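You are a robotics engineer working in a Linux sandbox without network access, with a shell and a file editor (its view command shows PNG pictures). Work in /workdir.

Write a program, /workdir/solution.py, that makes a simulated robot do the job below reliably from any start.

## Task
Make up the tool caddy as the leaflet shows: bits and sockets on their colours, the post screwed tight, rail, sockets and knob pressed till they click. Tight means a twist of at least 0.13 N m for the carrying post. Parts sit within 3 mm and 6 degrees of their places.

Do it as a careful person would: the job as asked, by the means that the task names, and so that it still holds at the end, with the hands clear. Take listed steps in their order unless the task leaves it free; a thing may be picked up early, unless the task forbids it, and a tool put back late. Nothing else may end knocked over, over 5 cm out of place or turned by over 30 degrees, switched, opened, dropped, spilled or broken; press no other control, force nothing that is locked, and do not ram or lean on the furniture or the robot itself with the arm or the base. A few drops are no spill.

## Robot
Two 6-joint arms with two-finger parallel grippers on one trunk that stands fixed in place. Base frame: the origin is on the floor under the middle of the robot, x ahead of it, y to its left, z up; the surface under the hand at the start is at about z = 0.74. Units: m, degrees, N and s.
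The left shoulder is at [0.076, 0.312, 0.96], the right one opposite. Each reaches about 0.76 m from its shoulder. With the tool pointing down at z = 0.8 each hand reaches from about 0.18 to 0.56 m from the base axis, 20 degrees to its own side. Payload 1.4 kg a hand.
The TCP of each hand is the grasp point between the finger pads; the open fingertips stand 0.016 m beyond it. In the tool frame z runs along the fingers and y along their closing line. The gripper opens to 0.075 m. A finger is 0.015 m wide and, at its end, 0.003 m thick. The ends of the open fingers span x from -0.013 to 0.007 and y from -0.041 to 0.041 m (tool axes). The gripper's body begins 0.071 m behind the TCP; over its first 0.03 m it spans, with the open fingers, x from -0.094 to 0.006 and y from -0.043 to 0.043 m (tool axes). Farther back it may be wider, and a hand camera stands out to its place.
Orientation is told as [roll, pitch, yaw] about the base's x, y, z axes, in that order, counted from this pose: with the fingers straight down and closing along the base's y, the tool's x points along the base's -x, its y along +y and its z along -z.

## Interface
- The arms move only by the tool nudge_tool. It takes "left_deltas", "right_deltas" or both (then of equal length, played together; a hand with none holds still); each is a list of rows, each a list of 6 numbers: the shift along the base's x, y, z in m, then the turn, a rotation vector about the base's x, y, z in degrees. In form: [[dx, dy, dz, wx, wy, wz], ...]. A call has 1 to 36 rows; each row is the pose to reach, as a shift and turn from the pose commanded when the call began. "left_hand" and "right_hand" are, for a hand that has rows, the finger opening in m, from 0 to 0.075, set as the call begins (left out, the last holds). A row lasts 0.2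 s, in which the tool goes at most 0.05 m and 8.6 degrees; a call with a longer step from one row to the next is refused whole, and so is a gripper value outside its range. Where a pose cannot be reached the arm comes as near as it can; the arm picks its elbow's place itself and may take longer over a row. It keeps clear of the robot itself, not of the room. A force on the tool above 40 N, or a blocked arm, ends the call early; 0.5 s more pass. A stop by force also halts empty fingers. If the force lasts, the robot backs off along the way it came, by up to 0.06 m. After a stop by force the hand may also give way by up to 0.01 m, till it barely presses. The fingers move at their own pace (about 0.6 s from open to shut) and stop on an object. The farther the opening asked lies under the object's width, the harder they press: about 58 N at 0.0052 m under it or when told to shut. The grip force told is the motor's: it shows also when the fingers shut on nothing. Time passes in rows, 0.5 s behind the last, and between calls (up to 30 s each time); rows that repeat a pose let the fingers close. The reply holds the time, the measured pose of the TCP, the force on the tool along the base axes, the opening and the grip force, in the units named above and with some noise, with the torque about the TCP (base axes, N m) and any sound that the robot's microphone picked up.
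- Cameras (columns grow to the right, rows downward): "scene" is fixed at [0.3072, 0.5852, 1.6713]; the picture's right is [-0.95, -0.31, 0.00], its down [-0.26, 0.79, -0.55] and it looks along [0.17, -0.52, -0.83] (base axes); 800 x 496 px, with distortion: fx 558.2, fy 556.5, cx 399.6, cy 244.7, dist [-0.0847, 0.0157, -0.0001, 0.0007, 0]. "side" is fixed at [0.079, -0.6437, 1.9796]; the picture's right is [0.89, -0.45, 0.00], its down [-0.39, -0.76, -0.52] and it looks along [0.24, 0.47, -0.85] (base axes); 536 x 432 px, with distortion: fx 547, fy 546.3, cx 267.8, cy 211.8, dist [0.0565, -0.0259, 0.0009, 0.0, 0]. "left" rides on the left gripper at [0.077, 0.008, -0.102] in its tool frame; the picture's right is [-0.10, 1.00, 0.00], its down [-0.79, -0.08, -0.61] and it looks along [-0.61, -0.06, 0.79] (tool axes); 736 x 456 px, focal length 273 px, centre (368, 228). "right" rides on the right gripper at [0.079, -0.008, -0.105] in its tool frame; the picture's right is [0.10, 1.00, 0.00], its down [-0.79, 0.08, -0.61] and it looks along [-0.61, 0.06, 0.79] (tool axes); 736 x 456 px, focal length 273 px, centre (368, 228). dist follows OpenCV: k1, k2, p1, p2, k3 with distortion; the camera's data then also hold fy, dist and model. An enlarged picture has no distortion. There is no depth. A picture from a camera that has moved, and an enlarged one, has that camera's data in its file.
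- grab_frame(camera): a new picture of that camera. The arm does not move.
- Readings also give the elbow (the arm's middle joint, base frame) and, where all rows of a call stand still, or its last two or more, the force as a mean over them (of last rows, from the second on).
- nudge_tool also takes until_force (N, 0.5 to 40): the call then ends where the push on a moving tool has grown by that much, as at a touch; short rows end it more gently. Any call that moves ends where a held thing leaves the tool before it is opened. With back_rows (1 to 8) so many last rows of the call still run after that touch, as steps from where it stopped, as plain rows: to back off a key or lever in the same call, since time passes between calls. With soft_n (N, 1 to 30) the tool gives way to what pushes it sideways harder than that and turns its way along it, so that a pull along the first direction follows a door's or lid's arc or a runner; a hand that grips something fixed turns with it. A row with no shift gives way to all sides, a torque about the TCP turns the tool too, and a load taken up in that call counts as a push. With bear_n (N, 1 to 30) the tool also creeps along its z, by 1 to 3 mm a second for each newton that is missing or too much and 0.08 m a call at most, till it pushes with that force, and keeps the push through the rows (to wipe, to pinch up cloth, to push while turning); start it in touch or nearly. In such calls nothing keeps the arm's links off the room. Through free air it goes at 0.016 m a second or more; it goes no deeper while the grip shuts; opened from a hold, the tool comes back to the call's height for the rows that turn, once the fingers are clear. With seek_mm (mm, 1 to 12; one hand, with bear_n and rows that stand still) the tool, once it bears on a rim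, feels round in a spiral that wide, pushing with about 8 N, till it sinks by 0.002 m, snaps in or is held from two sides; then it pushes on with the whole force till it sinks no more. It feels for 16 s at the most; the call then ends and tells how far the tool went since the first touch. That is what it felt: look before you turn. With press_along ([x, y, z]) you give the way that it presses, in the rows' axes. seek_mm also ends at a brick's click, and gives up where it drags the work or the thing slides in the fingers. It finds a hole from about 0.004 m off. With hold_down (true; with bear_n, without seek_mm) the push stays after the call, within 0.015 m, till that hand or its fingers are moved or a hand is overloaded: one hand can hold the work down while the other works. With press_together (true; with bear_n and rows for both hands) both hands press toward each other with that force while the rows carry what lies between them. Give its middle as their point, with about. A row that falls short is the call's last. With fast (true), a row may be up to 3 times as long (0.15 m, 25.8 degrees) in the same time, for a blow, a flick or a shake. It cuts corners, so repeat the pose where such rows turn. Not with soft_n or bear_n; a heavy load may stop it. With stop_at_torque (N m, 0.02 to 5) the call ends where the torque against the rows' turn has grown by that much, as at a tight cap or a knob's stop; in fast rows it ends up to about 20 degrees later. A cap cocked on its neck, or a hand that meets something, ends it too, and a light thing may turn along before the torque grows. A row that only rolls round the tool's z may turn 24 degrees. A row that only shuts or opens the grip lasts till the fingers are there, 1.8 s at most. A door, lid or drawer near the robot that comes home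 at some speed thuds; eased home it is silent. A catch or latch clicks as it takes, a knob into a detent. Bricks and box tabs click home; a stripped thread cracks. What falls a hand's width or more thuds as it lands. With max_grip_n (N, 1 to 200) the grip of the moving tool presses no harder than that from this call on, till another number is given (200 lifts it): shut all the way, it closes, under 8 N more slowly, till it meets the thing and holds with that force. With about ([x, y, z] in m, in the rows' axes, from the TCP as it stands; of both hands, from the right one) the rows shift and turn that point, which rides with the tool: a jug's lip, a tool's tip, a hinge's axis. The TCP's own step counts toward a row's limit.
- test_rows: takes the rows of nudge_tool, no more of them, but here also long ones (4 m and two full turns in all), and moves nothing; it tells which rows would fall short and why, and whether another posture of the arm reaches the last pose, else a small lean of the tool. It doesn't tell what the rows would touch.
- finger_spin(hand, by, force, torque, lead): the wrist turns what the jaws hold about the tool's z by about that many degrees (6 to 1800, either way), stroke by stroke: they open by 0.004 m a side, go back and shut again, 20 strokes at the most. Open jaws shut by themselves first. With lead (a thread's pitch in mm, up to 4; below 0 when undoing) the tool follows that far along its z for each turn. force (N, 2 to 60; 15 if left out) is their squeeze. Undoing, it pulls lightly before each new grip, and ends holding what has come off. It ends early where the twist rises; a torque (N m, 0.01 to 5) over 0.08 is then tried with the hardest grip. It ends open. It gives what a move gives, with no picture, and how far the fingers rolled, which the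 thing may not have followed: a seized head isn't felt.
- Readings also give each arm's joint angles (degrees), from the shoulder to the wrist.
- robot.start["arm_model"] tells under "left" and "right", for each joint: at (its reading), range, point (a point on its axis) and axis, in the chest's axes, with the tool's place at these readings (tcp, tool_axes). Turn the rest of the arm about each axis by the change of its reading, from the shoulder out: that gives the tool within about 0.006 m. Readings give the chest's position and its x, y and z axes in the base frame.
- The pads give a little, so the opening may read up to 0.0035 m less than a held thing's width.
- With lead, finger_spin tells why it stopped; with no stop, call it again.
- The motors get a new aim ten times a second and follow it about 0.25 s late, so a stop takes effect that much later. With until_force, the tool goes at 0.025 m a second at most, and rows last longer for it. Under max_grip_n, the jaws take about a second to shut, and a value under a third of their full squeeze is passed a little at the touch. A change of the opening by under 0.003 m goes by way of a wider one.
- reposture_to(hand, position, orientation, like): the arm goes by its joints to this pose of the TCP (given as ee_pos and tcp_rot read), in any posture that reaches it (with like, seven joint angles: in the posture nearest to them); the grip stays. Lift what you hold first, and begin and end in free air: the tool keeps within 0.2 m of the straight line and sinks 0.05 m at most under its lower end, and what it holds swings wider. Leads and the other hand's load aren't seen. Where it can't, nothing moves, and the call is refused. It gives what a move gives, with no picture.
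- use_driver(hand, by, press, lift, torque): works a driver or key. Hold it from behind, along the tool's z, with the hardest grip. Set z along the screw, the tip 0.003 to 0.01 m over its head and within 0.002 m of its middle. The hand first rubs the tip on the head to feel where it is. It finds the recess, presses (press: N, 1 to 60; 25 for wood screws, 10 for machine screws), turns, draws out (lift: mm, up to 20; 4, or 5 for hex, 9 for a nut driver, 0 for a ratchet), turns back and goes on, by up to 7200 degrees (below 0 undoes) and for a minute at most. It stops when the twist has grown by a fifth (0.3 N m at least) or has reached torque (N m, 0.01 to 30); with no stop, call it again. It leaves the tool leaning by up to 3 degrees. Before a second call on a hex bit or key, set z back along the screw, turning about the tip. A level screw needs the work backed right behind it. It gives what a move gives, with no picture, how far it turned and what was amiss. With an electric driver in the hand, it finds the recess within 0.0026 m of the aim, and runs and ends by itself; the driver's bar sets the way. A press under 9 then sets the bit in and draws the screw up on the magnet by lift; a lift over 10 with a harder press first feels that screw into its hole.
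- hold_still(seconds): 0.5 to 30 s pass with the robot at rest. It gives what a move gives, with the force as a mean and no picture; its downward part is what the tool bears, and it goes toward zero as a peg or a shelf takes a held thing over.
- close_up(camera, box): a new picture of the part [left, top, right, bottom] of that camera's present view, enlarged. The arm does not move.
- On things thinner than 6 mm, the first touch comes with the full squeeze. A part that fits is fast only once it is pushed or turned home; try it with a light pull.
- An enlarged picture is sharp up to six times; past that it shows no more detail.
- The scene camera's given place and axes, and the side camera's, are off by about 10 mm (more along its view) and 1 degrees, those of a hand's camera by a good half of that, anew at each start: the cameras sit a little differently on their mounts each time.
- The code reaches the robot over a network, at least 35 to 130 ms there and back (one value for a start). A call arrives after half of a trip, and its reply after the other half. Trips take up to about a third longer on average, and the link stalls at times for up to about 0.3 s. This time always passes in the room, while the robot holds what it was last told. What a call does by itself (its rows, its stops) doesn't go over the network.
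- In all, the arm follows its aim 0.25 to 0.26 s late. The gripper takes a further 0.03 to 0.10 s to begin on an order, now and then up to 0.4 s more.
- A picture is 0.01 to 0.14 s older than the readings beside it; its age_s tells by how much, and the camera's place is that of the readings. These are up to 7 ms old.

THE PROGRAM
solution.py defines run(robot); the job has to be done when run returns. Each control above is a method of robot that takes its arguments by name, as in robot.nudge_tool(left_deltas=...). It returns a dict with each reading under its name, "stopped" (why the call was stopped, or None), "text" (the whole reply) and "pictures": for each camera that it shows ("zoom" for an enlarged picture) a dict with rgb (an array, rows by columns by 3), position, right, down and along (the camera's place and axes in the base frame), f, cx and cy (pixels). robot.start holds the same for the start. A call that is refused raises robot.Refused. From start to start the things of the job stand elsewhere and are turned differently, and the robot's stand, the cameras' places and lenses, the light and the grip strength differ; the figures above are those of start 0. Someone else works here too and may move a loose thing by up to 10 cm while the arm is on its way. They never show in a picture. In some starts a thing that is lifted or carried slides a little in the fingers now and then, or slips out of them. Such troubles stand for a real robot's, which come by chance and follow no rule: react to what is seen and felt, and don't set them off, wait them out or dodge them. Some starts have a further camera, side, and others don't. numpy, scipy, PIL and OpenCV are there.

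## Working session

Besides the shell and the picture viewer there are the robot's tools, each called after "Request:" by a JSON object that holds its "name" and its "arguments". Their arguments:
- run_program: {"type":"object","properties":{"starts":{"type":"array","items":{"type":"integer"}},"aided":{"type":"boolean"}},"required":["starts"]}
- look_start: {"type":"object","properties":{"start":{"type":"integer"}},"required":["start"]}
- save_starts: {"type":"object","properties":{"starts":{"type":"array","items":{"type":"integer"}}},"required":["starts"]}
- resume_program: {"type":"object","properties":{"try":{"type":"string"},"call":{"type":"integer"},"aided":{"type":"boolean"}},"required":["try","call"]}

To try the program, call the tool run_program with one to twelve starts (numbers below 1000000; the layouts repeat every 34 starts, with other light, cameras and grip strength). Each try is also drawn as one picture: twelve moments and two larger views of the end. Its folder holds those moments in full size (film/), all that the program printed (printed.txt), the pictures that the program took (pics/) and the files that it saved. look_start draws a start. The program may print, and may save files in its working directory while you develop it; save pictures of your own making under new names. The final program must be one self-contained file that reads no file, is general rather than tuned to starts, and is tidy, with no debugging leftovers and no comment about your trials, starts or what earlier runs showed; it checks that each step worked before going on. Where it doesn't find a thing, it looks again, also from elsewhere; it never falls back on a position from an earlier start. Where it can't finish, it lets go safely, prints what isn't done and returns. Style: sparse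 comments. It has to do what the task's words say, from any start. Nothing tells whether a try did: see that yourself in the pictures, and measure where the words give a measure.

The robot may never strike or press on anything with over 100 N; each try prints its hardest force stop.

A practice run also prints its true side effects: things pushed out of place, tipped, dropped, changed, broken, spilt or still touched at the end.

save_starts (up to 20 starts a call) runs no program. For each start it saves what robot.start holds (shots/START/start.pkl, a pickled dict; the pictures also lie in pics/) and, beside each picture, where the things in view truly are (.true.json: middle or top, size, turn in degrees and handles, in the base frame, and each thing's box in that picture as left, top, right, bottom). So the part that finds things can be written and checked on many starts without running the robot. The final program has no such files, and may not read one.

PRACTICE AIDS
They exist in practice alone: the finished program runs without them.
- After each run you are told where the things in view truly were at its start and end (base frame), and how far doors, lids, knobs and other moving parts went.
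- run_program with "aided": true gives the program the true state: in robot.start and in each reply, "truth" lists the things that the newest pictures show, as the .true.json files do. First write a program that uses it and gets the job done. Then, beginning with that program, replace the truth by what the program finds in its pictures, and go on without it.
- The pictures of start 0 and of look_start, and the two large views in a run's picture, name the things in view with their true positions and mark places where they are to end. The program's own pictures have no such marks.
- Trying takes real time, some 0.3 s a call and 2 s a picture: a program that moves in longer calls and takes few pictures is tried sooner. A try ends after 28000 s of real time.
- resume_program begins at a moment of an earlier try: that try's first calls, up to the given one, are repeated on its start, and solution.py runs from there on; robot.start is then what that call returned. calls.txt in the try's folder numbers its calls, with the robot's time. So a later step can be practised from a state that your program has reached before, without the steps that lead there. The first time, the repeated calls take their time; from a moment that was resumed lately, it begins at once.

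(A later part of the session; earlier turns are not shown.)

```bash
cd /workdir && cat src/plan.py
```

```text
import cv2
import numpy as np
from scipy.spatial import ConvexHull
from kin import *
from world import *

MARGINS = (2, 4, 8, 16, 32)
LEANS = (-24, -16, -8, 0, 8, 16, 23, 30, 36, 42, 47)
SKEWS = [(0, 0)] + [(s * skew, r * roll) for skew, roll in ((15, 0), (30, 0), (42, 0), (30, 12), (42, 12), (42, 22))
                    for s in (-1, 1) for r in ((-1, 1) if roll else (0,))]
NO = -1e3


def skin(solids, spacing):
    """Points all over convex solids, about so many mm apart."""
    found = []
    for points in solids:
        for a, b, c in points[ConvexHull(points).simplices]:
            n = int(max(np.linalg.norm(e) for e in (a - b, b - c, c - a)) / (spacing * MM)) + 1
            found += [(i * a + j * b + (n - i - j) * c) / n for i in range(n + 1) for j in range(n + 1 - i)]
    found = np.array(found)
    corners = np.concatenate(solids)
    found = np.concatenate([corners, found])
    return found[np.unique((found / (spacing * MM)).round(), axis=0, return_index=True)[1]]


TIPS = [skin(finger.solids[:2], 3) for finger in FINGERS]
ROOTS = [skin(finger.solids[2:], 10) for finger in FINGERS]
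BODY = np.concatenate([skin(PALM.solids, 18), skin(Shape(camera_solids()).solids, 12)])
SIGHT = np.linspace(0.25, 0.9, 8)[:, None] * (0.077, 0, -0.102)


def apart(pair, opening):
    return np.concatenate([points + (0, side * opening / 2, 0) for points, side in zip(pair, (1, -1))])


class Relief:
    """Heights over the table in mm, widened by several margins."""

    def __init__(self, things, widest=16):
        height = np.zeros((np.diff(AREA, axis=0)[0] / MM).astype(int), np.uint8)
        solids = [put(thing.pose, points) for thing in things for points in thing.shape.solids]
        for points in sorted(solids, key=lambda p: p[:, 2].max()):
            corners = cv2.convexHull(((points[:, 1::-1] - AREA[0, ::-1]) / MM * 8).astype(np.int32))
            cv2.fillConvexPoly(height, corners, int(np.clip((points[:, 2].max() - TABLE) / MM + 0.5, 0, 255)), shift=3)
        self.maps, done = {}, 0.8
        for margin in MARGINS[:MARGINS.index(widest) + 1]:
            size = 2 * int(round(margin - done)) + 1
            self.maps[margin] = height = cv2.dilate(height, cv2.getStructuringElement(cv2.MORPH_ELLIPSE if margin < 32 else cv2.MORPH_RECT, (size, size)))
            done = margin

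    def under(self, points, margin):
        height = self.maps[margin]
        i, j = (np.clip((points[..., k] - AREA[0, k]) / MM + 0.5, 0, height.shape[k] - 1).astype(np.int32) for k in (0, 1))
        return height[i, j]

    def gaps(self, poses, points, *margins):
        """For each margin and pose, how far (mm) the lowest of the points stays over the relief."""
        points = put(poses.astype(np.float32), points.astype(np.float32))
        height = (points[..., 2] - TABLE) / MM
        return [(height - self.under(points, margin)).min(-1) for margin in margins]


def rate(arm, poses, openings, relief):
    """How good each pose of the hand is, for reach and for clearance."""
    shape, poses, openings = poses.shape[:-2], poses.reshape(-1, 4, 4), np.broadcast_to(openings, poses.shape[:-2]).ravel()
    merit, k = np.full(len(poses), NO), np.flatnonzero(poses[:, 2, 2] < -0.6)
    room = np.minimum(arm.room(poses[k]), arm.room(raised(poses[k], 0.06)))
    k, room = k[room > 0.03], room[room > 0.03]
    tilt = np.arccos(np.minimum(-poses[k, 2, 2], 1))
    merit[k] = -2.2 * tilt ** 2 - 4 * np.maximum(0.3 - room, 0) - 0.05 * abs(arm.joints(poses[k])[:, 5])
    for opening in np.unique(openings[k]):
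        j = k[openings[k] == opening]
        tight, fair, wide = (gap > 0.8 for gap in relief.gaps(poses[j], apart(TIPS, opening), 2, 4, 8))
        merit[j] += np.where(tight, -1.2 * ~fair - 0.4 * ~wide, NO)
        j = j[tight]
        near, far = relief.gaps(poses[j], np.concatenate([apart(ROOTS, opening), BODY]), 8, 16)
        merit[j] += np.where(near > 4, -0.8 * (far < 12) - 2.5 * (relief.gaps(poses[j], SIGHT, 8)[0] < -18), NO)
    return np.maximum(merit, NO).reshape(shape)


class Holds:
    """The ways to hold a thing: poses of the hand in the thing's frame, each in several turns about its z."""

    def __init__(self, thing):
        ways = [(lean, 0) for lean in LEANS]
        if not thing.upright and not thing.turns:
            ways += [(lean, back) for lean in (40, 46, 52, 90, 128, 134, 140, 180) for back in (3, 7, 11, 13.5, 16)]
        poses, widths, costs = [], [], []
        for x, y, z, heading, width in thing.grips:
            for lean, back in ways:
                centre = np.array([x, y, thing.shape.middle[2] / MM + 2 if back and thing.name != 'post' else z - 20 * (back > 0)])
                poses.append(frame(aim(np.radians(heading), np.radians(lean)), centre * MM) @ frame(None, (0, 0, -back * MM)))
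                widths.append(width * MM)
                costs.append(abs(x - thing.grips[0][0]) / 40 + back / 8 + 0.3 * (z != thing.grips[0][2]))
        self.poses, self.widths, self.costs = np.array(poses), np.array(widths), np.array(costs)
        self.spins = frame(rot(2, np.arange(thing.turns or 36) * 2 * np.pi / (thing.turns or 36)))

    def at(self, pose):
        return pose @ self.spins @ self.poses[:, None]

    def rate(self, arms, pose, play, relief):
        """Merits by arm, hold and turn, with the fingers this much wider than the thing."""
        return np.array([rate(arm, self.at(pose), self.widths[:, None] + play, relief) for arm in arms])


def footprint(thing):
    return skin(thing.shape.solids, 8)


def resting_places(world, thing, arms, relief, towards, keep_off=None):
    """Free, level places to put a thing down, handy for one arm or both."""
    xy = cells(0.02).reshape(-1, 2)
    reach = np.array([np.hypot(xy[:, 0] - 0.06, xy[:, 1] - ARM_Y[arm.hand]) for arm in arms])
    good = (xy[:, 0] > 0.235) & (abs(xy[:, 1]) < 0.5) & (reach.min(0) < 0.5) & world.table[::5, ::5].ravel() | False
    xy, reach = xy[good], reach[:, good]
    places = np.c_[xy, world.floor(np.c_[xy, np.full(len(xy), TABLE)])]
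    unhandy = np.maximum(abs(reach - 0.38) - 0.05, 0) * 10
    detour = np.linalg.norm(xy - towards[:2], axis=1) + np.linalg.norm(xy - thing.middle[:2], axis=1)
    crowding = 0.01 * np.minimum(cv2.blur(relief.maps[16], (90, 90))[::20, ::20].ravel()[good], 30)
    points, found = footprint(thing), []
    rests = list(thing.rests(not thing.upright and not thing.turns))[:2]
    for rest in np.concatenate([r[::max(len(r) * max(thing.turns, 1) // 12, 1)] for r in rests]):
        poses = frame(None, places - put(rest, thing.shape.middle) * (1, 1, 0)) @ rest
        spots = put(poses, points)
        free = (relief.under(spots, 16) == ((places[:, 2:] - TABLE) / MM).round()).all(1) & (places[:, 2] < TABLE + 0.01)
        free &= spots[..., 0].min(1) > 0.2
        if keep_off is not None:
            free &= (keep_off.under(spots, 16) == 0).all(1)
        for cost in (*unhandy, unhandy.max(0)):
            cost = np.where(free, cost + detour + crowding, np.inf)
            for _ in range(1 if thing.turns or len(rests) > 1 else 3):
                if np.isfinite(cost.min()):
                    found.append(poses[cost.argmin()])
                    cost[np.linalg.norm(xy - xy[cost.argmin()], axis=1) < 0.08] = np.inf
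    return found


class Step:
    """One arm takes a thing with the hand at `grasp` and sets it at `target`, holding it as `hold`."""

    def __init__(self, merit, arm, grasp, opening, hold, width, target, final):
        self.merit, self.arm, self.grasp, self.opening = merit, arm, grasp, opening
        self.hold, self.width, self.target, self.final = hold, width, target, final


def pick_options(thing, holds, arms, relief, bare, rough):
    """By arm and hold: the best merit, the hand's pose and its opening. A rough pick turns a bar as the fingers shut."""
    poses, openings, costs = [holds.at(thing.pose)], [holds.widths + 0.016], [0]
    for skew, roll in np.radians(SKEWS[1:]) if rough else [(0, 0)]:
        turned = poses[0].copy()
        turned[..., :3, :3] = rot(2, skew) @ turned[..., :3, :3] @ rot(0, roll)
        opening = holds.widths + (0.008 if not rough else 0.018 + 0.05 * abs(skew))
        turned[..., 2, 3] += abs(np.sin(roll)) * 0.022
        poses.append(turned), openings.append(np.minimum(opening, 0.075)), costs.append(0.3 + 3 * abs(skew) + 5 * abs(roll))
    poses, openings = np.stack(poses, 1), np.stack(openings, 1)
    merit = np.array([rate(arm, poses, openings[..., None], relief) for arm in arms]) - np.array(costs)[:, None]
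    if rough:
        k = np.nonzero(merit.max(0) > NO / 2)
        held = poses[k] @ inv(holds.poses[k[0]])
        held = np.array([flat(*pose[:2, 3], thing.pose[2, 3], yaw_of(pose)) for pose in held]).reshape(-1, 4, 4)
        merit[(slice(None), *k)] -= 4 * (bare.gaps(held, footprint(thing), 4)[0] < -3) * (k[1] > 0)
    merit = merit.reshape(len(arms), len(poses), -1)
    best, index = merit.argmax(-1), np.arange(len(poses))
    return merit.max(-1), poses.reshape(len(poses), -1, 4, 4)[index, best], openings[index, best // len(holds.spins)]


def plan_step(world, thing, arms, keep_off=None):
    """The first step on the best way to bring a part to its seat, or with keep_off just out of the way."""
    relief, bare = Relief(world.known()), Relief(world.known(thing))
    holds, seat = Holds(thing), world.base.pose @ thing.seat
    starts = [pick_options(thing, holds, arms, relief, bare, False)]
    ends = holds.rate(arms, seat, 0.005, bare) - holds.costs[:, None] if keep_off is None else None
    if thing is world.post and keep_off is None:
        ends = np.where(holds.poses[:, None, 2, 2] < -0.9999, ends + spinning(arms, holds.at(seat)), NO)

    def step(merit, start, place, pose, final):
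        total = start[0] + place.max(-1)
        a, h = np.unravel_index(total.argmax(), total.shape)
        target = pose @ holds.spins[place[a, h].argmax()]
        return Step(merit + total[a, h], arms[a], start[1][a, h], start[2][a, h], holds.poses[h], holds.widths[h], target, final)

    steps = [step(0, starts[0], ends, seat, True)] if keep_off is None else []
    if not steps or steps[0].merit < -3.5:
        if thing.turns and starts[0][0].max() < -2.5:
            starts.append(pick_options(thing, holds, arms, relief, bare, True))
        places = resting_places(world, thing, arms, bare, seat[:3, 3], keep_off)
        merits = np.array([holds.rate(arms, pose, 0.016, bare) - holds.costs[:, None] for pose in places])
        worth = np.zeros(len(places))
        if keep_off is None and places:
            best = merits.max(-1)
            worth = (best + ends.max(-1)).max((1, 2))
            for _ in range(2):
                onward = (best + worth[:, None, None]).max(0) - 2.5
                worth = np.maximum(worth, (best + onward).max((1, 2)))
        steps += [step(w - 2.5, start, merit, pose, False) for start in starts for w, merit, pose in zip(worth, merits, places)]
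    best = max(steps, key=lambda s: s.merit, default=None)
    return best if best and best.merit > NO / 2 else None


def plan_place(world, arm, to_seat):
    """Where the thing that is in the hand can go: to its seat if that is asked and in reach, else to a free place."""
    thing, hold, width = arm.grasp.thing, arm.grasp.hold, arm.grasp.width
    relief, spins = Relief(world.known()), Holds(thing).spins
    seat = world.base.pose @ thing.seat
    for final in (True, False) if to_seat else (False,):
        places = np.array([seat] if final else resting_places(world, thing, [arm], relief, seat[:3, 3]) + [thing.origin])
        targets = (places[:, None] @ spins).reshape(-1, 4, 4)
        merit = rate(arm, targets @ hold, width + (0.005 if final else 0.016), relief)
        if final and thing is world.post:
            merit += spinning([arm], targets @ hold)[0] + NO * (hold[2, 2] > -0.99)
        if merit.max() > NO / 2:
            return Step(merit.max(), arm, None, None, hold, width, targets[merit.argmax()], final)
    return None


def spinning(arms, poses):
    """No merit where the wrist could not turn a quarter both ways from the pose."""
    room = np.array([np.min([arm.room(poses @ frame(rot(2, a))) for a in np.radians((-50, -25, 0, 25, 50))], 0) for arm in arms])
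    return np.where(room > 0.03, -4 * np.maximum(0.3 - room, 0), NO)


def plan_drag(world, arms):
    """Where to draw the base so that all its seats are in easy reach: (step, parts in the way)."""
    base = world.base
    shifts = np.array([(x, y, 0) for x in np.arange(-0.22, 0.06, 0.01) for y in np.arange(-0.12, 0.125, 0.01)]).round(3)
    poses = frame(None, shifts) @ base.pose

    def reach(points):
        return np.array([np.hypot(points[..., 0] - 0.06, points[..., 1] - ARM_Y[arm.hand]) for arm in arms])

    stud = reach(put(poses, world.post.seat[None, :3, 3])[:, 0]).min(0)
    cost = 6 * np.linalg.norm(shifts, axis=1) + 100 * np.maximum(stud - 0.462, 0) + 2 * shifts.any(1)
    for part in world.parts:
        far = reach(put(poses, part.seat[None, :3, 3])[:, 0])
        if part in world.bits and part.pose is not None:
            far = np.maximum(far, reach(part.middle)[:, None])
        cost += 60 * np.maximum(far.min(0) - 0.56, 0) ** 2 / 0.1
    rim = skin([np.array([(x, y, z) for x in (-0.125, 0.125) for y in (-0.098, 0.098) for z in (0, MM)])], 8)
    cost += 100 * (put(poses, rim)[..., 0].min(1) < 0.215)
    fixed, whole = Relief(world.known(base, *world.parts)), Relief(world.known(base))
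    holds, options = Holds(base), []
    first = holds.rate(arms, base.pose, 0.012, Relief(world.known())).max(-1)
    loose = [part for part in world.known() if part in world.parts and not part.fitted]
    for k in np.argsort(cost)[:150]:
        if not shifts[k].any():
            options.append((cost[k], k, []))
            continue
        swept = put(between(base.pose, poses[k], 12), rim)
        if fixed.under(swept, 2).any():
            continue
        cost[k] += 3 * fixed.under(swept, 8).any(1).mean()
        local = [put(inv(base.pose), put(part.pose, footprint(part)))[:, :2] for part in loose] if not options else local
        way = put(inv(base.pose), poses[k, :3, 3])[:2] * np.linspace(0, 1, 12)[:, None, None]
        near = [(abs(p - way) - (0.125, 0.098)).max(-1).min(1) for p in local]
        blocking = [part for part, gap in zip(loose, near) if gap.min() < min(0.012, gap[0] - 0.002)]
        options.append((cost[k] + 1.5 * len(blocking), k, blocking))
    for _, k, blocking in sorted(options, key=lambda o: o[0])[:10]:
        if not shifts[k].any():
            return None, []
        total = first + np.array([np.where(arm.room(holds.at(poses[k])[:, 0]) > 0.05, 0, NO) for arm in arms])
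        total -= 8 * abs(np.cross(put(base.pose, holds.poses[:, :3, 3]) - base.pose[:3, 3], shifts[k])[:, 2]) / np.linalg.norm(shifts[k])
        a, h = np.unravel_index(total.argmax(), total.shape)
        if total[a, h] > NO / 2:
            return Step(total[a, h], arms[a], base.pose @ holds.poses[h], holds.widths[h] + 0.012, holds.poses[h], holds.widths[h],
                        poses[k], False), blocking
    return None, []
```

```bash
cd /workdir && sed -n 1,300p src/job.py
```

```text
import numpy as np
from kin import *
from arm import *
from calib import *
from plan import *
from debug import *

WIDE = (108, 0, 628, 322)
# Stations of a hand: bearing (outwards from straight ahead), reach, height and lean.
SURVEY = np.array([(25, 0.27, 0.97, 12), (-20, 0.27, 0.97, 14), (-55, 0.32, 0.97, 14),
                   (-45, 0.45, 0.97, 22), (-12, 0.43, 0.97, 22), (20, 0.43, 0.97, 22)])
VARIANTS = np.array([(0, 0, 0, 0), (14, 0.02, -0.02, 4), (6, -0.04, -0.03, -6)])
PARK = (35, 0.25, 0.96, 0)
HAND = np.concatenate([apart(TIPS, 0.02)[::6], apart(TIPS, 0.06)[::6], apart(ROOTS, 0.05), BODY])
OFFSETS = np.stack(np.meshgrid(*[np.linspace(-4.5, 4.5, 37) * MM] * 2, indexing='ij'), -1)
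TIGHT = 0.23


class Stuck(Exception):
    """The job cannot go on."""


def station(arm, bearing, reach, z, lean):
    bearing = np.radians(bearing) * np.sign(ARM_Y[arm.hand])
    return frame(aim(bearing, np.radians(lean)), (0.06 + reach * np.cos(bearing), ARM_Y[arm.hand] + reach * np.sin(bearing), z))


def levelled(pose, z=None):
    return flat(*pose[:2, 3], pose[2, 3] if z is None else z, yaw_of(pose))


class Grasp:
    """A part in the fingers; hold is the hand's pose in the part's frame."""

    def __init__(self, part, arm, step):
        hold = inv(part.pose) @ arm.pose
        spin = np.arctan2(hold[1, 1], hold[0, 1]) - np.arctan2(step.hold[1, 1], step.hold[0, 1])
        if part.turns:
            spin = np.round(spin * part.turns / (2 * np.pi)) * 2 * np.pi / part.turns
        hold = frame(rot(2, -spin)) @ hold
        # The fingers square the part up and centre it as they shut.
        closing = step.hold[:3, 1]
        for _ in range(3):
            hold[:3, :3] = turn(np.cross(hold[:3, 1], closing)) @ hold[:3, :3]
        hold[:3, 3] -= closing * ((hold[:3, 3] - step.hold[:3, 3]) @ closing)
        self.thing, self.hold, self.width, self.opening, self.failures = part, hold, step.width, arm.opening, 0
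        self.chance = (1 + (OFFSETS ** 2).sum(-1) / (2 * MM) ** 2) ** -2.5
        part.held, part.handled, part.origin, part.refuted = True, True, part.pose, []

    def lost(self, tool):
        self.thing.lose(tool @ inv(self.hold))

    def aim_after_miss(self, missed):
        """Rule out a seat near the spot that missed; gives the likeliest offset that is left."""
        self.chance *= 1 - 0.75 * np.exp(-(np.linalg.norm(OFFSETS - missed, axis=-1) / (1.2 * MM)) ** 4)
        return OFFSETS.reshape(-1, 2)[cv2.GaussianBlur(self.chance, (0, 0), 3).argmax()]


class Job:
    def __init__(self, robot):
        self.robot, self.world = robot, World()
        self.arms = [Arm(robot, hand) for hand in ARM_Y]
        self.out, self.stale, self.tours = None, False, 0

    def look(self, arm, points=None, margin=20):
        """A picture from the hand, enlarged round the points if any are given."""
        box = WIDE
        if points is not None:
            seen = put(inv(arm.camera(arm.q)), points)
            uv = seen[:, :2] / np.maximum(seen[:, 2:], 0.03) * arm.lens[0] + arm.lens[1]
            size = 2 * arm.lens[1]
            lo, hi = np.clip(uv.min(0) - margin, 0, size), np.clip(uv.max(0) + margin, 0, size)
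            half = size / 2 * np.clip(((hi - lo) / size).max(), 0.25, 1)
            middle = np.clip((lo + hi) / 2, half, size - half)
            box = (*(middle - half), *(middle + half))
        for _ in range(3):
            before = arm.camera(arm.q)
            view = View(self.robot.close_up(camera=arm.hand, box=[int(round(v)) for v in box])['pictures']['zoom'], arm)
            if np.linalg.norm(small(inv(before) @ view.pose) * (1, 1, 1, 0.2, 0.2, 0.2)) < 0.002:
                break
            log('   still moving')  #dbg
            arm.play(arm.order[None])
        return view

    def travel(self, arm, goal, opening=None):
        """Go up, over and down to a pose, no higher than the way needs."""
        if self.out is not arm:
            self.park()
        self.out, points, here, grasp = arm, HAND, arm.true(arm.order), arm.grasp
        if grasp:
            points = np.concatenate([points, put(inv(grasp.hold), footprint(grasp.thing))])
        relief = Relief(self.world.known(), 32)
        lowest = 0.95 if self.stale else min(here[2, 3], goal[2, 3], 0.98)
        for z in np.arange(lowest, 0.99, 0.015):
            ends = [raised(pose, max(z - pose[2, 3], 0)) for pose in (here, goal)]
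            if relief.gaps(arm.true(np.linspace(*arm.joints(np.array(ends)), 25)), points, 32)[0].min() > 28:
                break
        if ends[0][2, 3] > here[2, 3] + 0.003:
            arm.line(ends[0], 0.7 if grasp else 1.0)
        arm.follow([arm.joints(ends[1])], 1.0 if grasp else 1.8, None if grasp else opening, 1)
        if ends[1][2, 3] > goal[2, 3] + 0.003:
            arm.line(goal, 0.7, rest=1)

    def park(self):
        if self.out is not None:
            self.travel(self.out, station(self.out, *PARK), 0.0)
            self.out = None

    def views_from(self, arm, poses, points=None):
        views = []
        for pose in poses:
            self.travel(arm, pose, 0.0)
            views.append(self.look(arm, points))
        return views

    def views_round(self, point, radius, count):
        """Pictures of one place from several sides."""
        points = point + radius * np.array([(1, 0, 0), (-1, 0, 0), (0, 1, 0), (0, -1, 0)])
        arm = min(self.arms, key=lambda arm: abs(point[1] - ARM_Y[arm.hand]) - 0.15 * (arm is self.out) + bool(arm.grasp))
        return self.views_from(arm, [arm.true(q) for q in varied_postures(arm, points, count)])

    def tour(self):
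        """Pictures of the whole table, from a little elsewhere each time."""
        places = SURVEY + VARIANTS[self.tours % len(VARIANTS)]
        self.tours += 1
        arms = sorted(self.arms, key=lambda arm: arm is not self.out)
        return [view for arm in arms for view in self.views_from(arm, [station(arm, *place) for place in places])]

    def spot_base(self, views):
        """Sightings of the base, wherever it is; the best one first."""
        base = self.world.base
        guesses = sorted(((*guess_base(view, base), view) for view in views), key=lambda guess: -guess[0])
        return [seen for merit, pose, view in guesses if merit > 0.4 for seen in sight_base(view, base, pose, [3, 3, 8, 3.5, 3.5, 1.5])]

    def survey(self):
        """Calibrate both arms on the base, and find all things."""
        base = self.world.base
        for arm in self.arms:
            arm.follow([arm.joints(station(arm, *PARK))], 2, 0)
        for _ in range(3):
            views = self.tour()
            sightings = self.spot_base(views)
            if not sightings:
                continue
            base.pose = calibrate(self.arms, sightings, levelled(sightings[0][0].pose @ sightings[0][1].pose, TABLE))
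            for arm in self.arms[::-1]:
                postures = telling_postures(arm, base.pose, 6)
                near = self.views_from(arm, [arm.true(q) for q in postures], put(base.pose, base.shape.corners()))
                views, sightings = views + near, sightings + self.spot_base(near)
            self.park()
            for spread in ([2, 2, 2, 0.5, 0.5, 0.5], [1, 1, 1, 0.25, 0.25, 0.25], None):
                base.pose = calibrate(self.arms, sightings, base.pose)
                for view in views:
                    view.place()
                log('sightings', [sum(view.arm is arm for view, _ in sightings) for arm in self.arms])  #dbg
                if spread:
                    sightings = [seen for view in views for seen in sight_base(view, base, base.pose, spread)]
            if min(sum(view.arm is arm for view, _ in sightings) for arm in self.arms) >= 6:
                return self.world.take_stock(views)
            for arm in self.arms:
                arm.errors = SAG.copy()
        raise Stuck('the base is not to be seen clearly')

    def find_base(self, views):
        world, base = self.world, self.world.base
        for again in (False, True):
            poses = [view.pose @ seen.pose for view, seen in self.spot_base(views)[:3]] if again else [base.pose]
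            for pose in poses:
                pose = levelled(pose, TABLE)
                others = [(part.shape, pose @ inv(base.pose) @ part.pose) for part in world.parts if part.fitted]
                found = fit(world.best_views(base, pose, views), base.shape, pose, [4, 4, 0.5, 0.1, 0.1, 1.5], others)
                log('find base %.2f' % found.support, sh(inv(base.pose) @ found.pose))  #dbg
                if found.support > 0.7:
                    world.move_base(levelled(found.pose, TABLE))
                    return
        raise Trouble('the base is not to be seen')

    def review(self, wanted):
        """Look over the table again, and closely where the wanted parts were last seen."""
        self.stale, views = True, []
        for part in [part for part in wanted if part.last is not None][:2]:
            views += self.views_round(np.r_[part.last[:2, 3], TABLE + 0.015], 0.05 + 0.02 * part.searches, 3)
        views += self.tour()
        self.find_base(views)
        self.world.take_stock(views)
        self.stale = False

    def sight_caddy(self, view, about):
        """The base's pose as the hand sees it from where it now is."""
        world = self.world
        for doubt in (3, 7):
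            found = fit([view], world.base.shape, world.base.pose, [doubt, doubt, 1.2, 0.3, 0.3, doubt / 3], world.bodies(world.base), about, 200)
            log('   base %.2f %d' % (found.support, found.count), sh(inv(world.base.pose) @ found.pose))  #dbg
            if found.support > 0.62:
                world.move_base(levelled(found.pose, TABLE))
                return found.pose
        self.stale = True
        raise Trouble('the base is not where it was')

    def sight_part(self, part, view):
        """Correct a part's pose by a close picture, or mark the part as missing."""
        was = part.pose
        sure, pose = self.world.examine(part, was, [view], 3, 0.4)
        if sure < 0.5:
            sure, pose = max((sure + 0.05, pose), self.world.examine(part, was, [view], 8, 1), key=lambda found: found[0])
        log('   sight %.2f' % sure, sh(inv(was) @ pose))  #dbg
        if sure < 0.34 - 0.05 * len(part.refuted):
            part.refuted.append(was)
            part.lose(was)
            raise Trouble('it is not where it was')
        part.pose = pose
        if np.linalg.norm(small(inv(was) @ pose) * (1, 1, 1, 0, 0, 0.06 * bool(part.turns))) > 0.009:
            raise Trouble('it has shifted')

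    def take(self, thing, step):
        """Look at a thing from close by and shut the fingers on it."""
        arm, was = step.arm, thing.pose
        log('take', thing.name, arm.hand, '%.1f' % step.merit, 'final' if step.final else 'staging', 'tilt %.0f' % np.degrees(np.arccos(min(1, -step.grasp[2, 2]))), was[:3, 3].round(3))  #dbg
        self.travel(arm, raised(step.grasp, 0.05), step.opening)
        view = self.look(arm, put(was, thing.shape.corners()), 40)
        keep('take', name=thing.name, hand=arm.hand, pose=was)  #dbg
        if thing is self.world.base:
            self.sight_caddy(view, step.hold[:3, 3])
        else:
            self.sight_part(thing, view)
        turned = yaw_of(thing.pose @ inv(was)) if thing.turns or not thing.upright else 0
        grasp = flat(*thing.pose[:3, 3], turned) @ frame(None, -was[:3, 3]) @ step.grasp
        arm.settle(raised(grasp, 0.025), 0.5, 0.0015, 3)
        arm.settle(raised(grasp, 0.012), 0.3, 0.001, 3)
        if arm.settle(grasp, 0.25, 0.001) < 0.0045:
            arm.grip(0)
            log('   grip %.1f of %.1f' % (arm.opening * 1e3, step.width * 1e3), sh(inv(grasp) @ arm.pose))  #dbg
            if abs(arm.opening - step.width) < 0.0045:
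                return
            arm.grip(step.opening)
        self.stale = True
        raise Trouble('the fingers did not get round it')

    def pick(self, part, step):
        self.take(part, step)
        step.arm.grasp = Grasp(part, step.arm, step)

    def see_hold(self, arm):
        """Measure how the part lies in the fingers; gives the view, with the part as one of the hand's own bodies."""
        view, grasp = self.look(arm), arm.grasp
        part, others = grasp.thing, self.world.bodies()

        def attempt(pitch, spread):
            pose = view.tool @ frame(rot(1, np.radians(pitch))) @ inv(grasp.hold)
            return fit([view], part.shape, pose, np.multiply(spread, [1] * 5 + [bool(part.turns)]), others, grasp.hold[:3, 3])

        found = attempt(0, [1.5, 0.6, 1.2, 0.4, 1.5, 0.5])
        if found.support < 0.78:
            log('   held first %.2f' % found.support)  #dbg
            wide = max((attempt(pitch, [4, 0.8, 4, 1, 5, 1]) for pitch in (0, -8, 8, -20, 20, -35, 35)), key=lambda f: f.support)
            found = wide if wide.support > found.support + 0.08 else found
        log('   held %.2f %d' % (found.support, found.count), sh(grasp.hold @ inv(view.tool) @ found.pose))  #dbg
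        keep('held', name=part.name, hand=arm.hand, prior=grasp.hold, hold=inv(found.pose) @ view.tool, support=found.support)  #dbg
        if found.support > 0.55:
            grasp.hold = inv(found.pose) @ view.tool
        view.own.append((part.shape, view.tool @ inv(grasp.hold)))
        return view

    def let_go(self, arm, opening):
        if arm.grasp:
            arm.grasp.thing.held, arm.grasp = False, None
        arm.follow([arm.q], 0.5, may_stop=True)
        arm.grip(opening)
        arm.rise(0.05)

    def hover(self, arm, target, height):
        """Bring the held part over a place and measure its hold there."""
        hold = arm.grasp.hold
        self.travel(arm, raised(target @ hold, height))
        view = self.see_hold(arm)
        if np.linalg.norm(small(inv(hold) @ arm.grasp.hold) * (1, 1, 1, 0.05, 0.05, 0.05)) > 0.009:
            raise Trouble('it has slid in the fingers')
        return view

    def set_down(self, step):
        arm, grasp = step.arm, step.arm.grasp
        self.hover(arm, step.target, 0.025)
        goal = step.target @ grasp.hold
        arm.settle(raised(goal, 0.004), near=0.0015, tries=3)
        start, top = arm.order, -arm.miss(goal)[2]
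        for beyond in (0.005, 0.012):
            arm.probe(start, (0, 0), [(top + beyond, 1)])
            if -arm.miss(goal)[2] < 0.002:
                break
        log('   set down', (-arm.miss(goal)[:3] * 1e3).round(1))  #dbg
        if -arm.miss(goal)[2] > 0.006 and grasp.failures < 5:
            self.stale = True
            raise Trouble('something is in the way')
        grasp.thing.pose = frame(None, -arm.miss(goal)[:3] * (1, 1, 0)) @ step.target
        self.let_go(arm, grasp.width + 0.016)

    def drag_base(self, step):
        arm, base = step.arm, self.world.base
        self.take(base, step)
        hold = inv(base.pose) @ arm.pose
```

```bash
cd /workdir && sed -n 300,560p src/job.py; cat dl.py tr.py t7.py
```

```text
        hold = inv(base.pose) @ arm.pose
        try:
            arm.line(step.target @ hold, 0.3)
            for _ in range(2):
                arm.line(frame(None, arm.miss(step.target @ hold)[:3]) @ arm.true(arm.order), 0.2)
        finally:
            self.world.move_base(levelled(arm.pose @ inv(hold), TABLE))
            self.let_go(arm, step.opening)
        arm.rise(0.05)
        self.sight_caddy(self.look(arm), np.zeros(3))

    def line_up(self, step):
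        """Measure a held part and its seat in one picture; gives the hand's pose with the part seated."""
        arm, world, part = step.arm, self.world, step.arm.grasp.thing
        spin = inv(world.base.pose @ part.seat) @ step.target
        view = self.hover(arm, step.target, part.depth + 0.016)
        base, carrier = self.sight_caddy(view, part.seat[:3, 3]), part.carrier
        seat = base @ part.seat
        if carrier:
            spread = [1, 1, 0.5, 0.05, 0.05, 0.4 * carrier.turns]
            found = fit([view], carrier.shape, base @ carrier.seat, spread, world.bodies(carrier, world.base), put(inv(carrier.seat), part.seat[:3, 3]))
            log('   carrier %.2f %d' % (found.support, found.count), sh(inv(base @ carrier.seat) @ found.pose))  #dbg
            if found.support > 0.45:
                seat = found.pose @ inv(carrier.seat) @ part.seat
        step.target = world.base.pose @ part.seat @ spin
        goal = seat @ spin @ arm.grasp.hold
        keep('goal', name=part.name, hand=arm.hand, base=base, seat=seat, goal=goal, tool=view.tool)  #dbg
        if arm.room(goal) < -0.02 or np.linalg.norm(arm.miss(goal)[:2]) > 0.02:
            raise Trouble('its seat has shifted')
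        return goal

    def insert(self, arm, goal):
        """Tap about the goal till the part drops past the rim, then press it home."""
        part, grasp = arm.grasp.thing, arm.grasp
        aim = shift = np.zeros(2)
        arm.settle(raised(goal, part.depth + 0.003))
        start, top, lift = arm.order, -arm.miss(goal)[2], []
        for _ in range(7):
            landing = top - part.depth + 0.005
            arm.probe(start, shift, lift + [(landing, 0), (landing, 2)])
            at = -arm.miss(goal)[:3]
            log('   tap', (aim * 1e3).round(1), (at * 1e3).round(1))  #dbg
            keep('tap', at=at, aim=aim)  #dbg
            if at[2] < part.depth - 0.0015 and self.press_home(arm, goal, start, shift, top):
                return True
            shift, aim = shift - 0.6 * at[:2] - 0.4 * aim, grasp.aim_after_miss(at[:2])
            shift, lift = shift + aim, [(-0.010, 0)]
        arm.probe(start, shift, [(-0.015, 0)])
        return False

    def press_home(self, arm, goal, start, shift, top):
        part, clicks = arm.grasp.thing, arm.clicks
        for force in (4, 8, 12, 16, 21) if part.snaps else (3, 6):
            stopped = arm.probe(start, shift, [(top, force)], may_stop=True)
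            height = -arm.miss(goal)[2]
            log('   press', force, (-arm.miss(goal)[:3] * 1e3).round(1), arm.reply[arm.hand + '_wrist_force'], 'CLICK' * (arm.clicks - clicks))  #dbg
            keep('press', at=-arm.miss(goal), force=force, click=arm.clicks - clicks)  #dbg
            if part.snaps and arm.clicks > clicks:
                return True
            if height > part.depth - 0.0023:
                return False
            if stopped or part is self.world.post or not part.snaps and height < 0.0015:
                break
        return part is self.world.post or height < (0.0005 if part.snaps else 0.003)

    def screw(self, arm):
        """Turn the post, stroke by stroke, till the twist shows that it is tight."""
        hold, opening = arm.grasp.hold, arm.grasp.width + 0.012
        post, arm.grasp.thing.held, arm.grasp = levelled(arm.pose @ inv(hold)), False, None

        def hand(angles, z):
            return levelled(post, z) @ frame(rot(2, angles)) @ hold

        def limit(way):
            angles = way * np.radians(np.arange(0, 200, 4))
            fine = (arm.room(hand(angles, None)) > 0.06) & (abs(arm.joints(hand(angles, None))[:, 5]) < 1.7)
            return angles[max(fine.argmin() - 1, 0)]

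        first, last, angle, turned, free, careful = limit(1), limit(-1), 0.0, 0.0, [0.05], False
        log('   strokes', np.degrees([first, last]))  #dbg
        while turned < np.radians(2600) and first - last > 0.5:
            if angle - last < 0.04:
                arm.follow([arm.q], 0.5)
                arm.grip(opening)
                z = TABLE + DECK * MM + 0.002
                arm.follow(arm.joints(hand(np.linspace(angle, first, 12), z)), 1.5)
                arm.settle(hand(first, z), near=0.0008)
                arm.grip(0)
                angle = first
            end, z = angle - 0.04 if careful else last, (arm.pose @ inv(hold))[2, 3] - 0.005
            limits = {} if careful else {'stop_at_torque': 0.17}
            stopped = arm.follow(arm.joints(hand(np.linspace(angle, end, 12)[1:], z)), 0.6, rest=2, may_stop=True, **limits)
            if stopped:
                end = angle + wrap(yaw_of(inv(post) @ arm.pose @ inv(hold)) - (angle + end) / 2) + (end - angle) / 2
            turned, angle, twist_felt = turned + max(angle - end, 0.04), end, arm.torque - np.median(free)
            log('   turn %.0f %.0f' % tuple(np.degrees([turned, angle])), arm.torque, (inv(post) @ arm.pose @ inv(hold))[:3, 3].round(4) * 1e3)  #dbg
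            if twist_felt > TIGHT and not stopped:
                return
            if not stopped and not careful:
                free.append(arm.torque)
            careful = bool(stopped) or twist_felt > 0.1
        raise Stuck('the post does not come tight')

    def seat(self, step):
        arm, world = step.arm, self.world
        part, width = arm.grasp.thing, arm.grasp.width
        if not self.insert(arm, self.line_up(step)):
            raise Trouble('it does not go in')
        part.pose, part.fitted = world.base.pose @ part.seat, True
        try:
            if part is world.post:
                self.screw(arm)
        except (Trouble, Stuck) as trouble:
            part.fitted = False
            raise Stuck(str(trouble))
        finally:
            self.let_go(arm, width + 0.008)
        view = self.look(arm)
        self.sight_caddy(view, part.seat[:3, 3])
        if not self.looks_seated(part, [view]):
            self.confirm([part], self.views_round(part.middle, 0.04, 3))

    def looks_seated(self, part, views):
        world = self.world
        seat = world.base.pose @ part.seat
        sure, pose = world.examine(part, seat, views, 2, 1.5)
        log('   seated', part.name, '%.2f' % sure, sh(inv(seat) @ pose))  #dbg
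        return sure > 0.3 and world.at_seat(part, pose)

    def confirm(self, parts, views):
        """Mark those of the parts as loose that the views do not show on their seats."""
        self.find_base(views)
        for part in parts:
            if not self.looks_seated(part, views):
                part.lose(part.pose)

    def bring_to_seat(self, part):
        """One step on a part's way; tells whether it is fitted."""
        if part.fitted:
            return True
        if part.held:
            arm = next(arm for arm in self.arms if arm.grasp)
            step = self.next_place(arm, arm.grasp.failures < 3)
        else:
            step = plan_step(self.world, part, self.arms)
            if step is None:
                return self.make_room(part)
            self.pick(part, step)
        if step.final:
            self.seat(step)
        else:
            self.set_down(step)
        return part.fitted

    def next_place(self, arm, to_seat):
        arm.grasp.failures += 1
        step = plan_place(self.world, arm, to_seat)
        if step is None:
            raise Stuck('there is no place for the ' + arm.grasp.thing.name)
        return step

    def move_aside(self, part, keep_off):
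        step = plan_step(self.world, part, self.arms, Relief(keep_off))
        if step:
            self.pick(part, step)
            self.set_down(step)
        return step is not None

    def make_room(self, part):
        """Clear a part's nearest neighbour away, or else draw the base nearer."""
        loose = [other for other in self.world.known(part) if other in self.world.parts and not other.fitted]
        points = put(part.pose, footprint(part))
        gaps = [other.shape.distance(put(inv(other.pose), points), 0.2).min() for other in loose]
        keep_off = [Thing('room', [lathe([(0, 90), (9, 90)], 'mixed')]).at(frame(None, part.middle))]
        for k in np.argsort(gaps)[:3]:
            if gaps[k] < 0.06 and self.move_aside(loose[k], keep_off):
                return False
        if self.draw_base_near():
            part.lose(part.pose)
        return False

    def draw_base_near(self):
        """One step towards having the base in easy reach; tells whether it is there."""
        world = self.world
        step, blocking = plan_drag(world, self.arms)
        if step is None:
            return True
        log('drag', step.target[:2, 3] - world.base.pose[:2, 3], [part.name for part in blocking])  #dbg
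        keep_off = [world.base.at(pose) for pose in between(world.base.pose, step.target, 4)]
        if not any(self.move_aside(part, keep_off) for part in blocking):
            self.drag_base(step)
            return True
        return False

    def persist(self, thing, attempt):
        """Repeat an attempt till it is done, looking for what has gone astray in between."""
        for _ in range(18):
            wanted = [part for part in self.world.parts if part.pose is None and part.searches < 3]
            busy = [arm for arm in self.arms if arm.grasp and arm.grasp.thing is not thing]
            try:
                if self.stale or wanted:
                    self.review(wanted)
                elif thing.pose is None:
                    raise Stuck(f'the {thing.name} is not to be found')
                elif busy:
                    self.set_down(self.next_place(busy[0], False))
                elif attempt():
                    return checkpoint(self, thing.name)  #dbg
                    return
            except Trouble as trouble:
                print(f'{thing.name}: {trouble}')
                log('TROUBLE', thing.name, trouble)  #dbg
        raise Stuck(f'the {thing.name} cannot be put in place')

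    def assemble(self):
        world = self.world
        self.persist(world.base, self.draw_base_near)
        for _ in range(3):
            for part in world.parts:
                if not part.fitted:
                    part.searches = 0
                    self.persist(part, lambda: self.bring_to_seat(part))
            self.confirm([part for part in world.parts if part not in (world.post, world.rail)], self.views_round(world.base.middle, 0.09, 4))
            if all(part.fitted for part in world.parts):
                return

    def withdraw(self):
        """Put down what is held and take the hands away."""
        self.stale = False
        for arm in self.arms:
            for _ in range(7):
                try:
                    if arm.grasp:
                        self.set_down(self.next_place(arm, False))
                except (Trouble, Stuck) as trouble:
                    print(trouble)
        try:
            self.park()
        except Trouble as trouble:
            print(trouble)


def run(robot):
    robot = Rec(robot)  #dbg
    job = Job(robot)
    try:
        job.survey()
        checkpoint(job, 'survey')  #dbg
        if MODE == 'survey': return  #dbg
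        job.assemble()
    except (Stuck, Trouble) as reason:
        print('Stopping:', reason)
        log('STOP', reason)  #dbg
    job.withdraw()
    undone = [part.name for part in job.world.parts if not part.fitted]
    print('Not done: ' + ', '.join(undone) if undone else 'The caddy is made up.')
import sys,re
# python3 dl.py RUN a b [s]: compact debug log
run,a,b=sys.argv[1],int(sys.argv[2]),int(sys.argv[3]); S=len(sys.argv)>4; o=''
for l in open(f'/workdir/runs/{run}/dbg.txt'):
    w=l.split()
    if not w or not w[0].isdigit() or not a<=int(w[0])<=b or w[1] in('tray','leaflet') : continue
    t=re.sub(r'\[ ','[',' '.join(w[1:])); t=re.sub(r'-?0\.(?=[ \]])','0',t); t=re.sub(r'(\d)\.(?=[ \]])',r'\1',t)
    if w[1]=='settle':
        if S: o+=' s'+t[7:]
    elif w[1]=='tap': o+=' T'+t[t.index('] [')+2:]
    elif w[1] in('press','turn','found','grip','carrier','base','held'): o+=' | '+(re.sub(r' \[[^\]]*,.*?\]','',t) if w[1]=='press' else t)
    else: o+='\n'+w[0]+' '+t[:110]
print(o)
from dev import *
dr=sys.argv[1]; a,b=int(sys.argv[2]),int(sys.argv[3]); h=None
for n,name,kw,r in load('runs/'+dr):
    if not a<=n<=b: continue
    if name in('close_up','grab_frame'): print(n,name,kw); continue
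    h=kw.get('hand') or ('left' if 'left_deltas' in kw else 'right' if 'right_deltas' in kw else h or 'left')
    rows=kw.get(h+'_deltas',[[0]*6]); o={k:v for k,v in kw.items() if 'deltas' not in k}
    print(n,h[0],len(rows),(np.array(rows[-1][:3])*1e3).round(1),o,'t%.1f'%r['clock'],(np.array(r[h+'_ee_pos'])*1e3).round(1),np.array(r[h+'_tcp_rot']),'F',r[h+'_wrist_force'],'op %.1f'%(r[h+'_opening']*1e3),r['stopped'] or '',*[l for l in r['text'].split('\n') if not l.startswith(('clock','left','right','chest'))])
# planner dry run over all layouts from the truth
from off import *
from plan import *
TN={'level':'pocket level','driver':'bit driver','rail':'socket rail','holder':'bit holder'}
import pickle
A,V=getrun('runs/010_start1',0); arms=list(A.values())
def build(s):
    W=World(); T=truth(s); rng=np.random.default_rng(s); W.table=np.ones(cells(.004).shape[:2],bool)
    W.base.pose=tpose(T['caddy base'])
    for t in W.parts:
        n=TN.get(t.name,t.name.replace(' ',' ringed '))
        if n in T: t.pose=tpose(T[n],90*(t.name=='driver'))
    c=np.mean([b.pose[:3,3] for b in W.bits if b.pose is not None],0); W.block.pose=flat(c[0],c[1],.744,np.pi/2)
    W.trays[0].pose=flat(c[0]+.063,c[1]-.01,.74,0); W.trays[1].pose=flat(c[0]+.063,c[1]-.568,.74,0)
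    W.post.pose=flat(c[0]+.135,c[1]-.535,.744,0)
    W.leaflet.pose=flat(max([.73]+[put(t.pose,t.shape.corners())[:,0].max()+.01 for t in W.known() if abs(t.middle[1]-c[1]+.29)<.21]),c[1]-.29,.74,0)
    for t in W.parts:
        while t.pose is None:
            p=np.r_[rng.uniform(.33,.72),rng.uniform(-.55,0),0]; R=Relief(W.known()); p[2]=W.floor(p[None])[0]
            if p[2]<.75 and np.hypot(p[0]-.06,p[1]+.3)<.66 and (R.under(p+footprint(t),8)==round((p[2]-.74)*1e3)).all(): t.pose=frame(None,p)
    return W
def lean(T): return np.degrees(np.arccos(min(1,-T[2,2])))
def say(st): return '%s%.1f/%d%s'%(st.arm.hand[0],st.merit,lean(st.grasp),'' if st.final else '>')
if __name__=='__main__':
  for s in map(int,sys.argv[1:]):
    t0=time.time(); W=build(s); st,bl=plan_drag(W,arms); o='%d base %.2f %.2f %d'%(s,*W.base.pose[:2,3],np.degrees(yaw_of(W.base.pose)))
    if st:
        o+=' -> %.2f %.2f %s %s'%(*st.target[:2,3],say(st),[b.name for b in bl])
        for b in bl:
            off=Relief([type('T',(),dict(pose=p,shape=W.base.shape)) for p in between(W.base.pose,st.target,4)])
            s2=plan_step(W,b,arms,off); o+=' '+(say(s2) if s2 else 'NONE')
            if s2: b.pose=s2.target
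        W.move_base(st.target)
    o+=' |'
    for t in W.parts:
        o+=' '+t.name[:3]+':'
        if t is W.post and '-v' in sys.argv: pass
        for k in range(4):
            st=plan_step(W,t,arms)
            if st is None: o+='NONE'; break
            o+=say(st); t.pose=st.target
            if st.final: break
        t.pose=W.base.pose@t.seat; t.fitted=True
    print(o,'%.0fs'%(time.time()-t0),flush=True)
```

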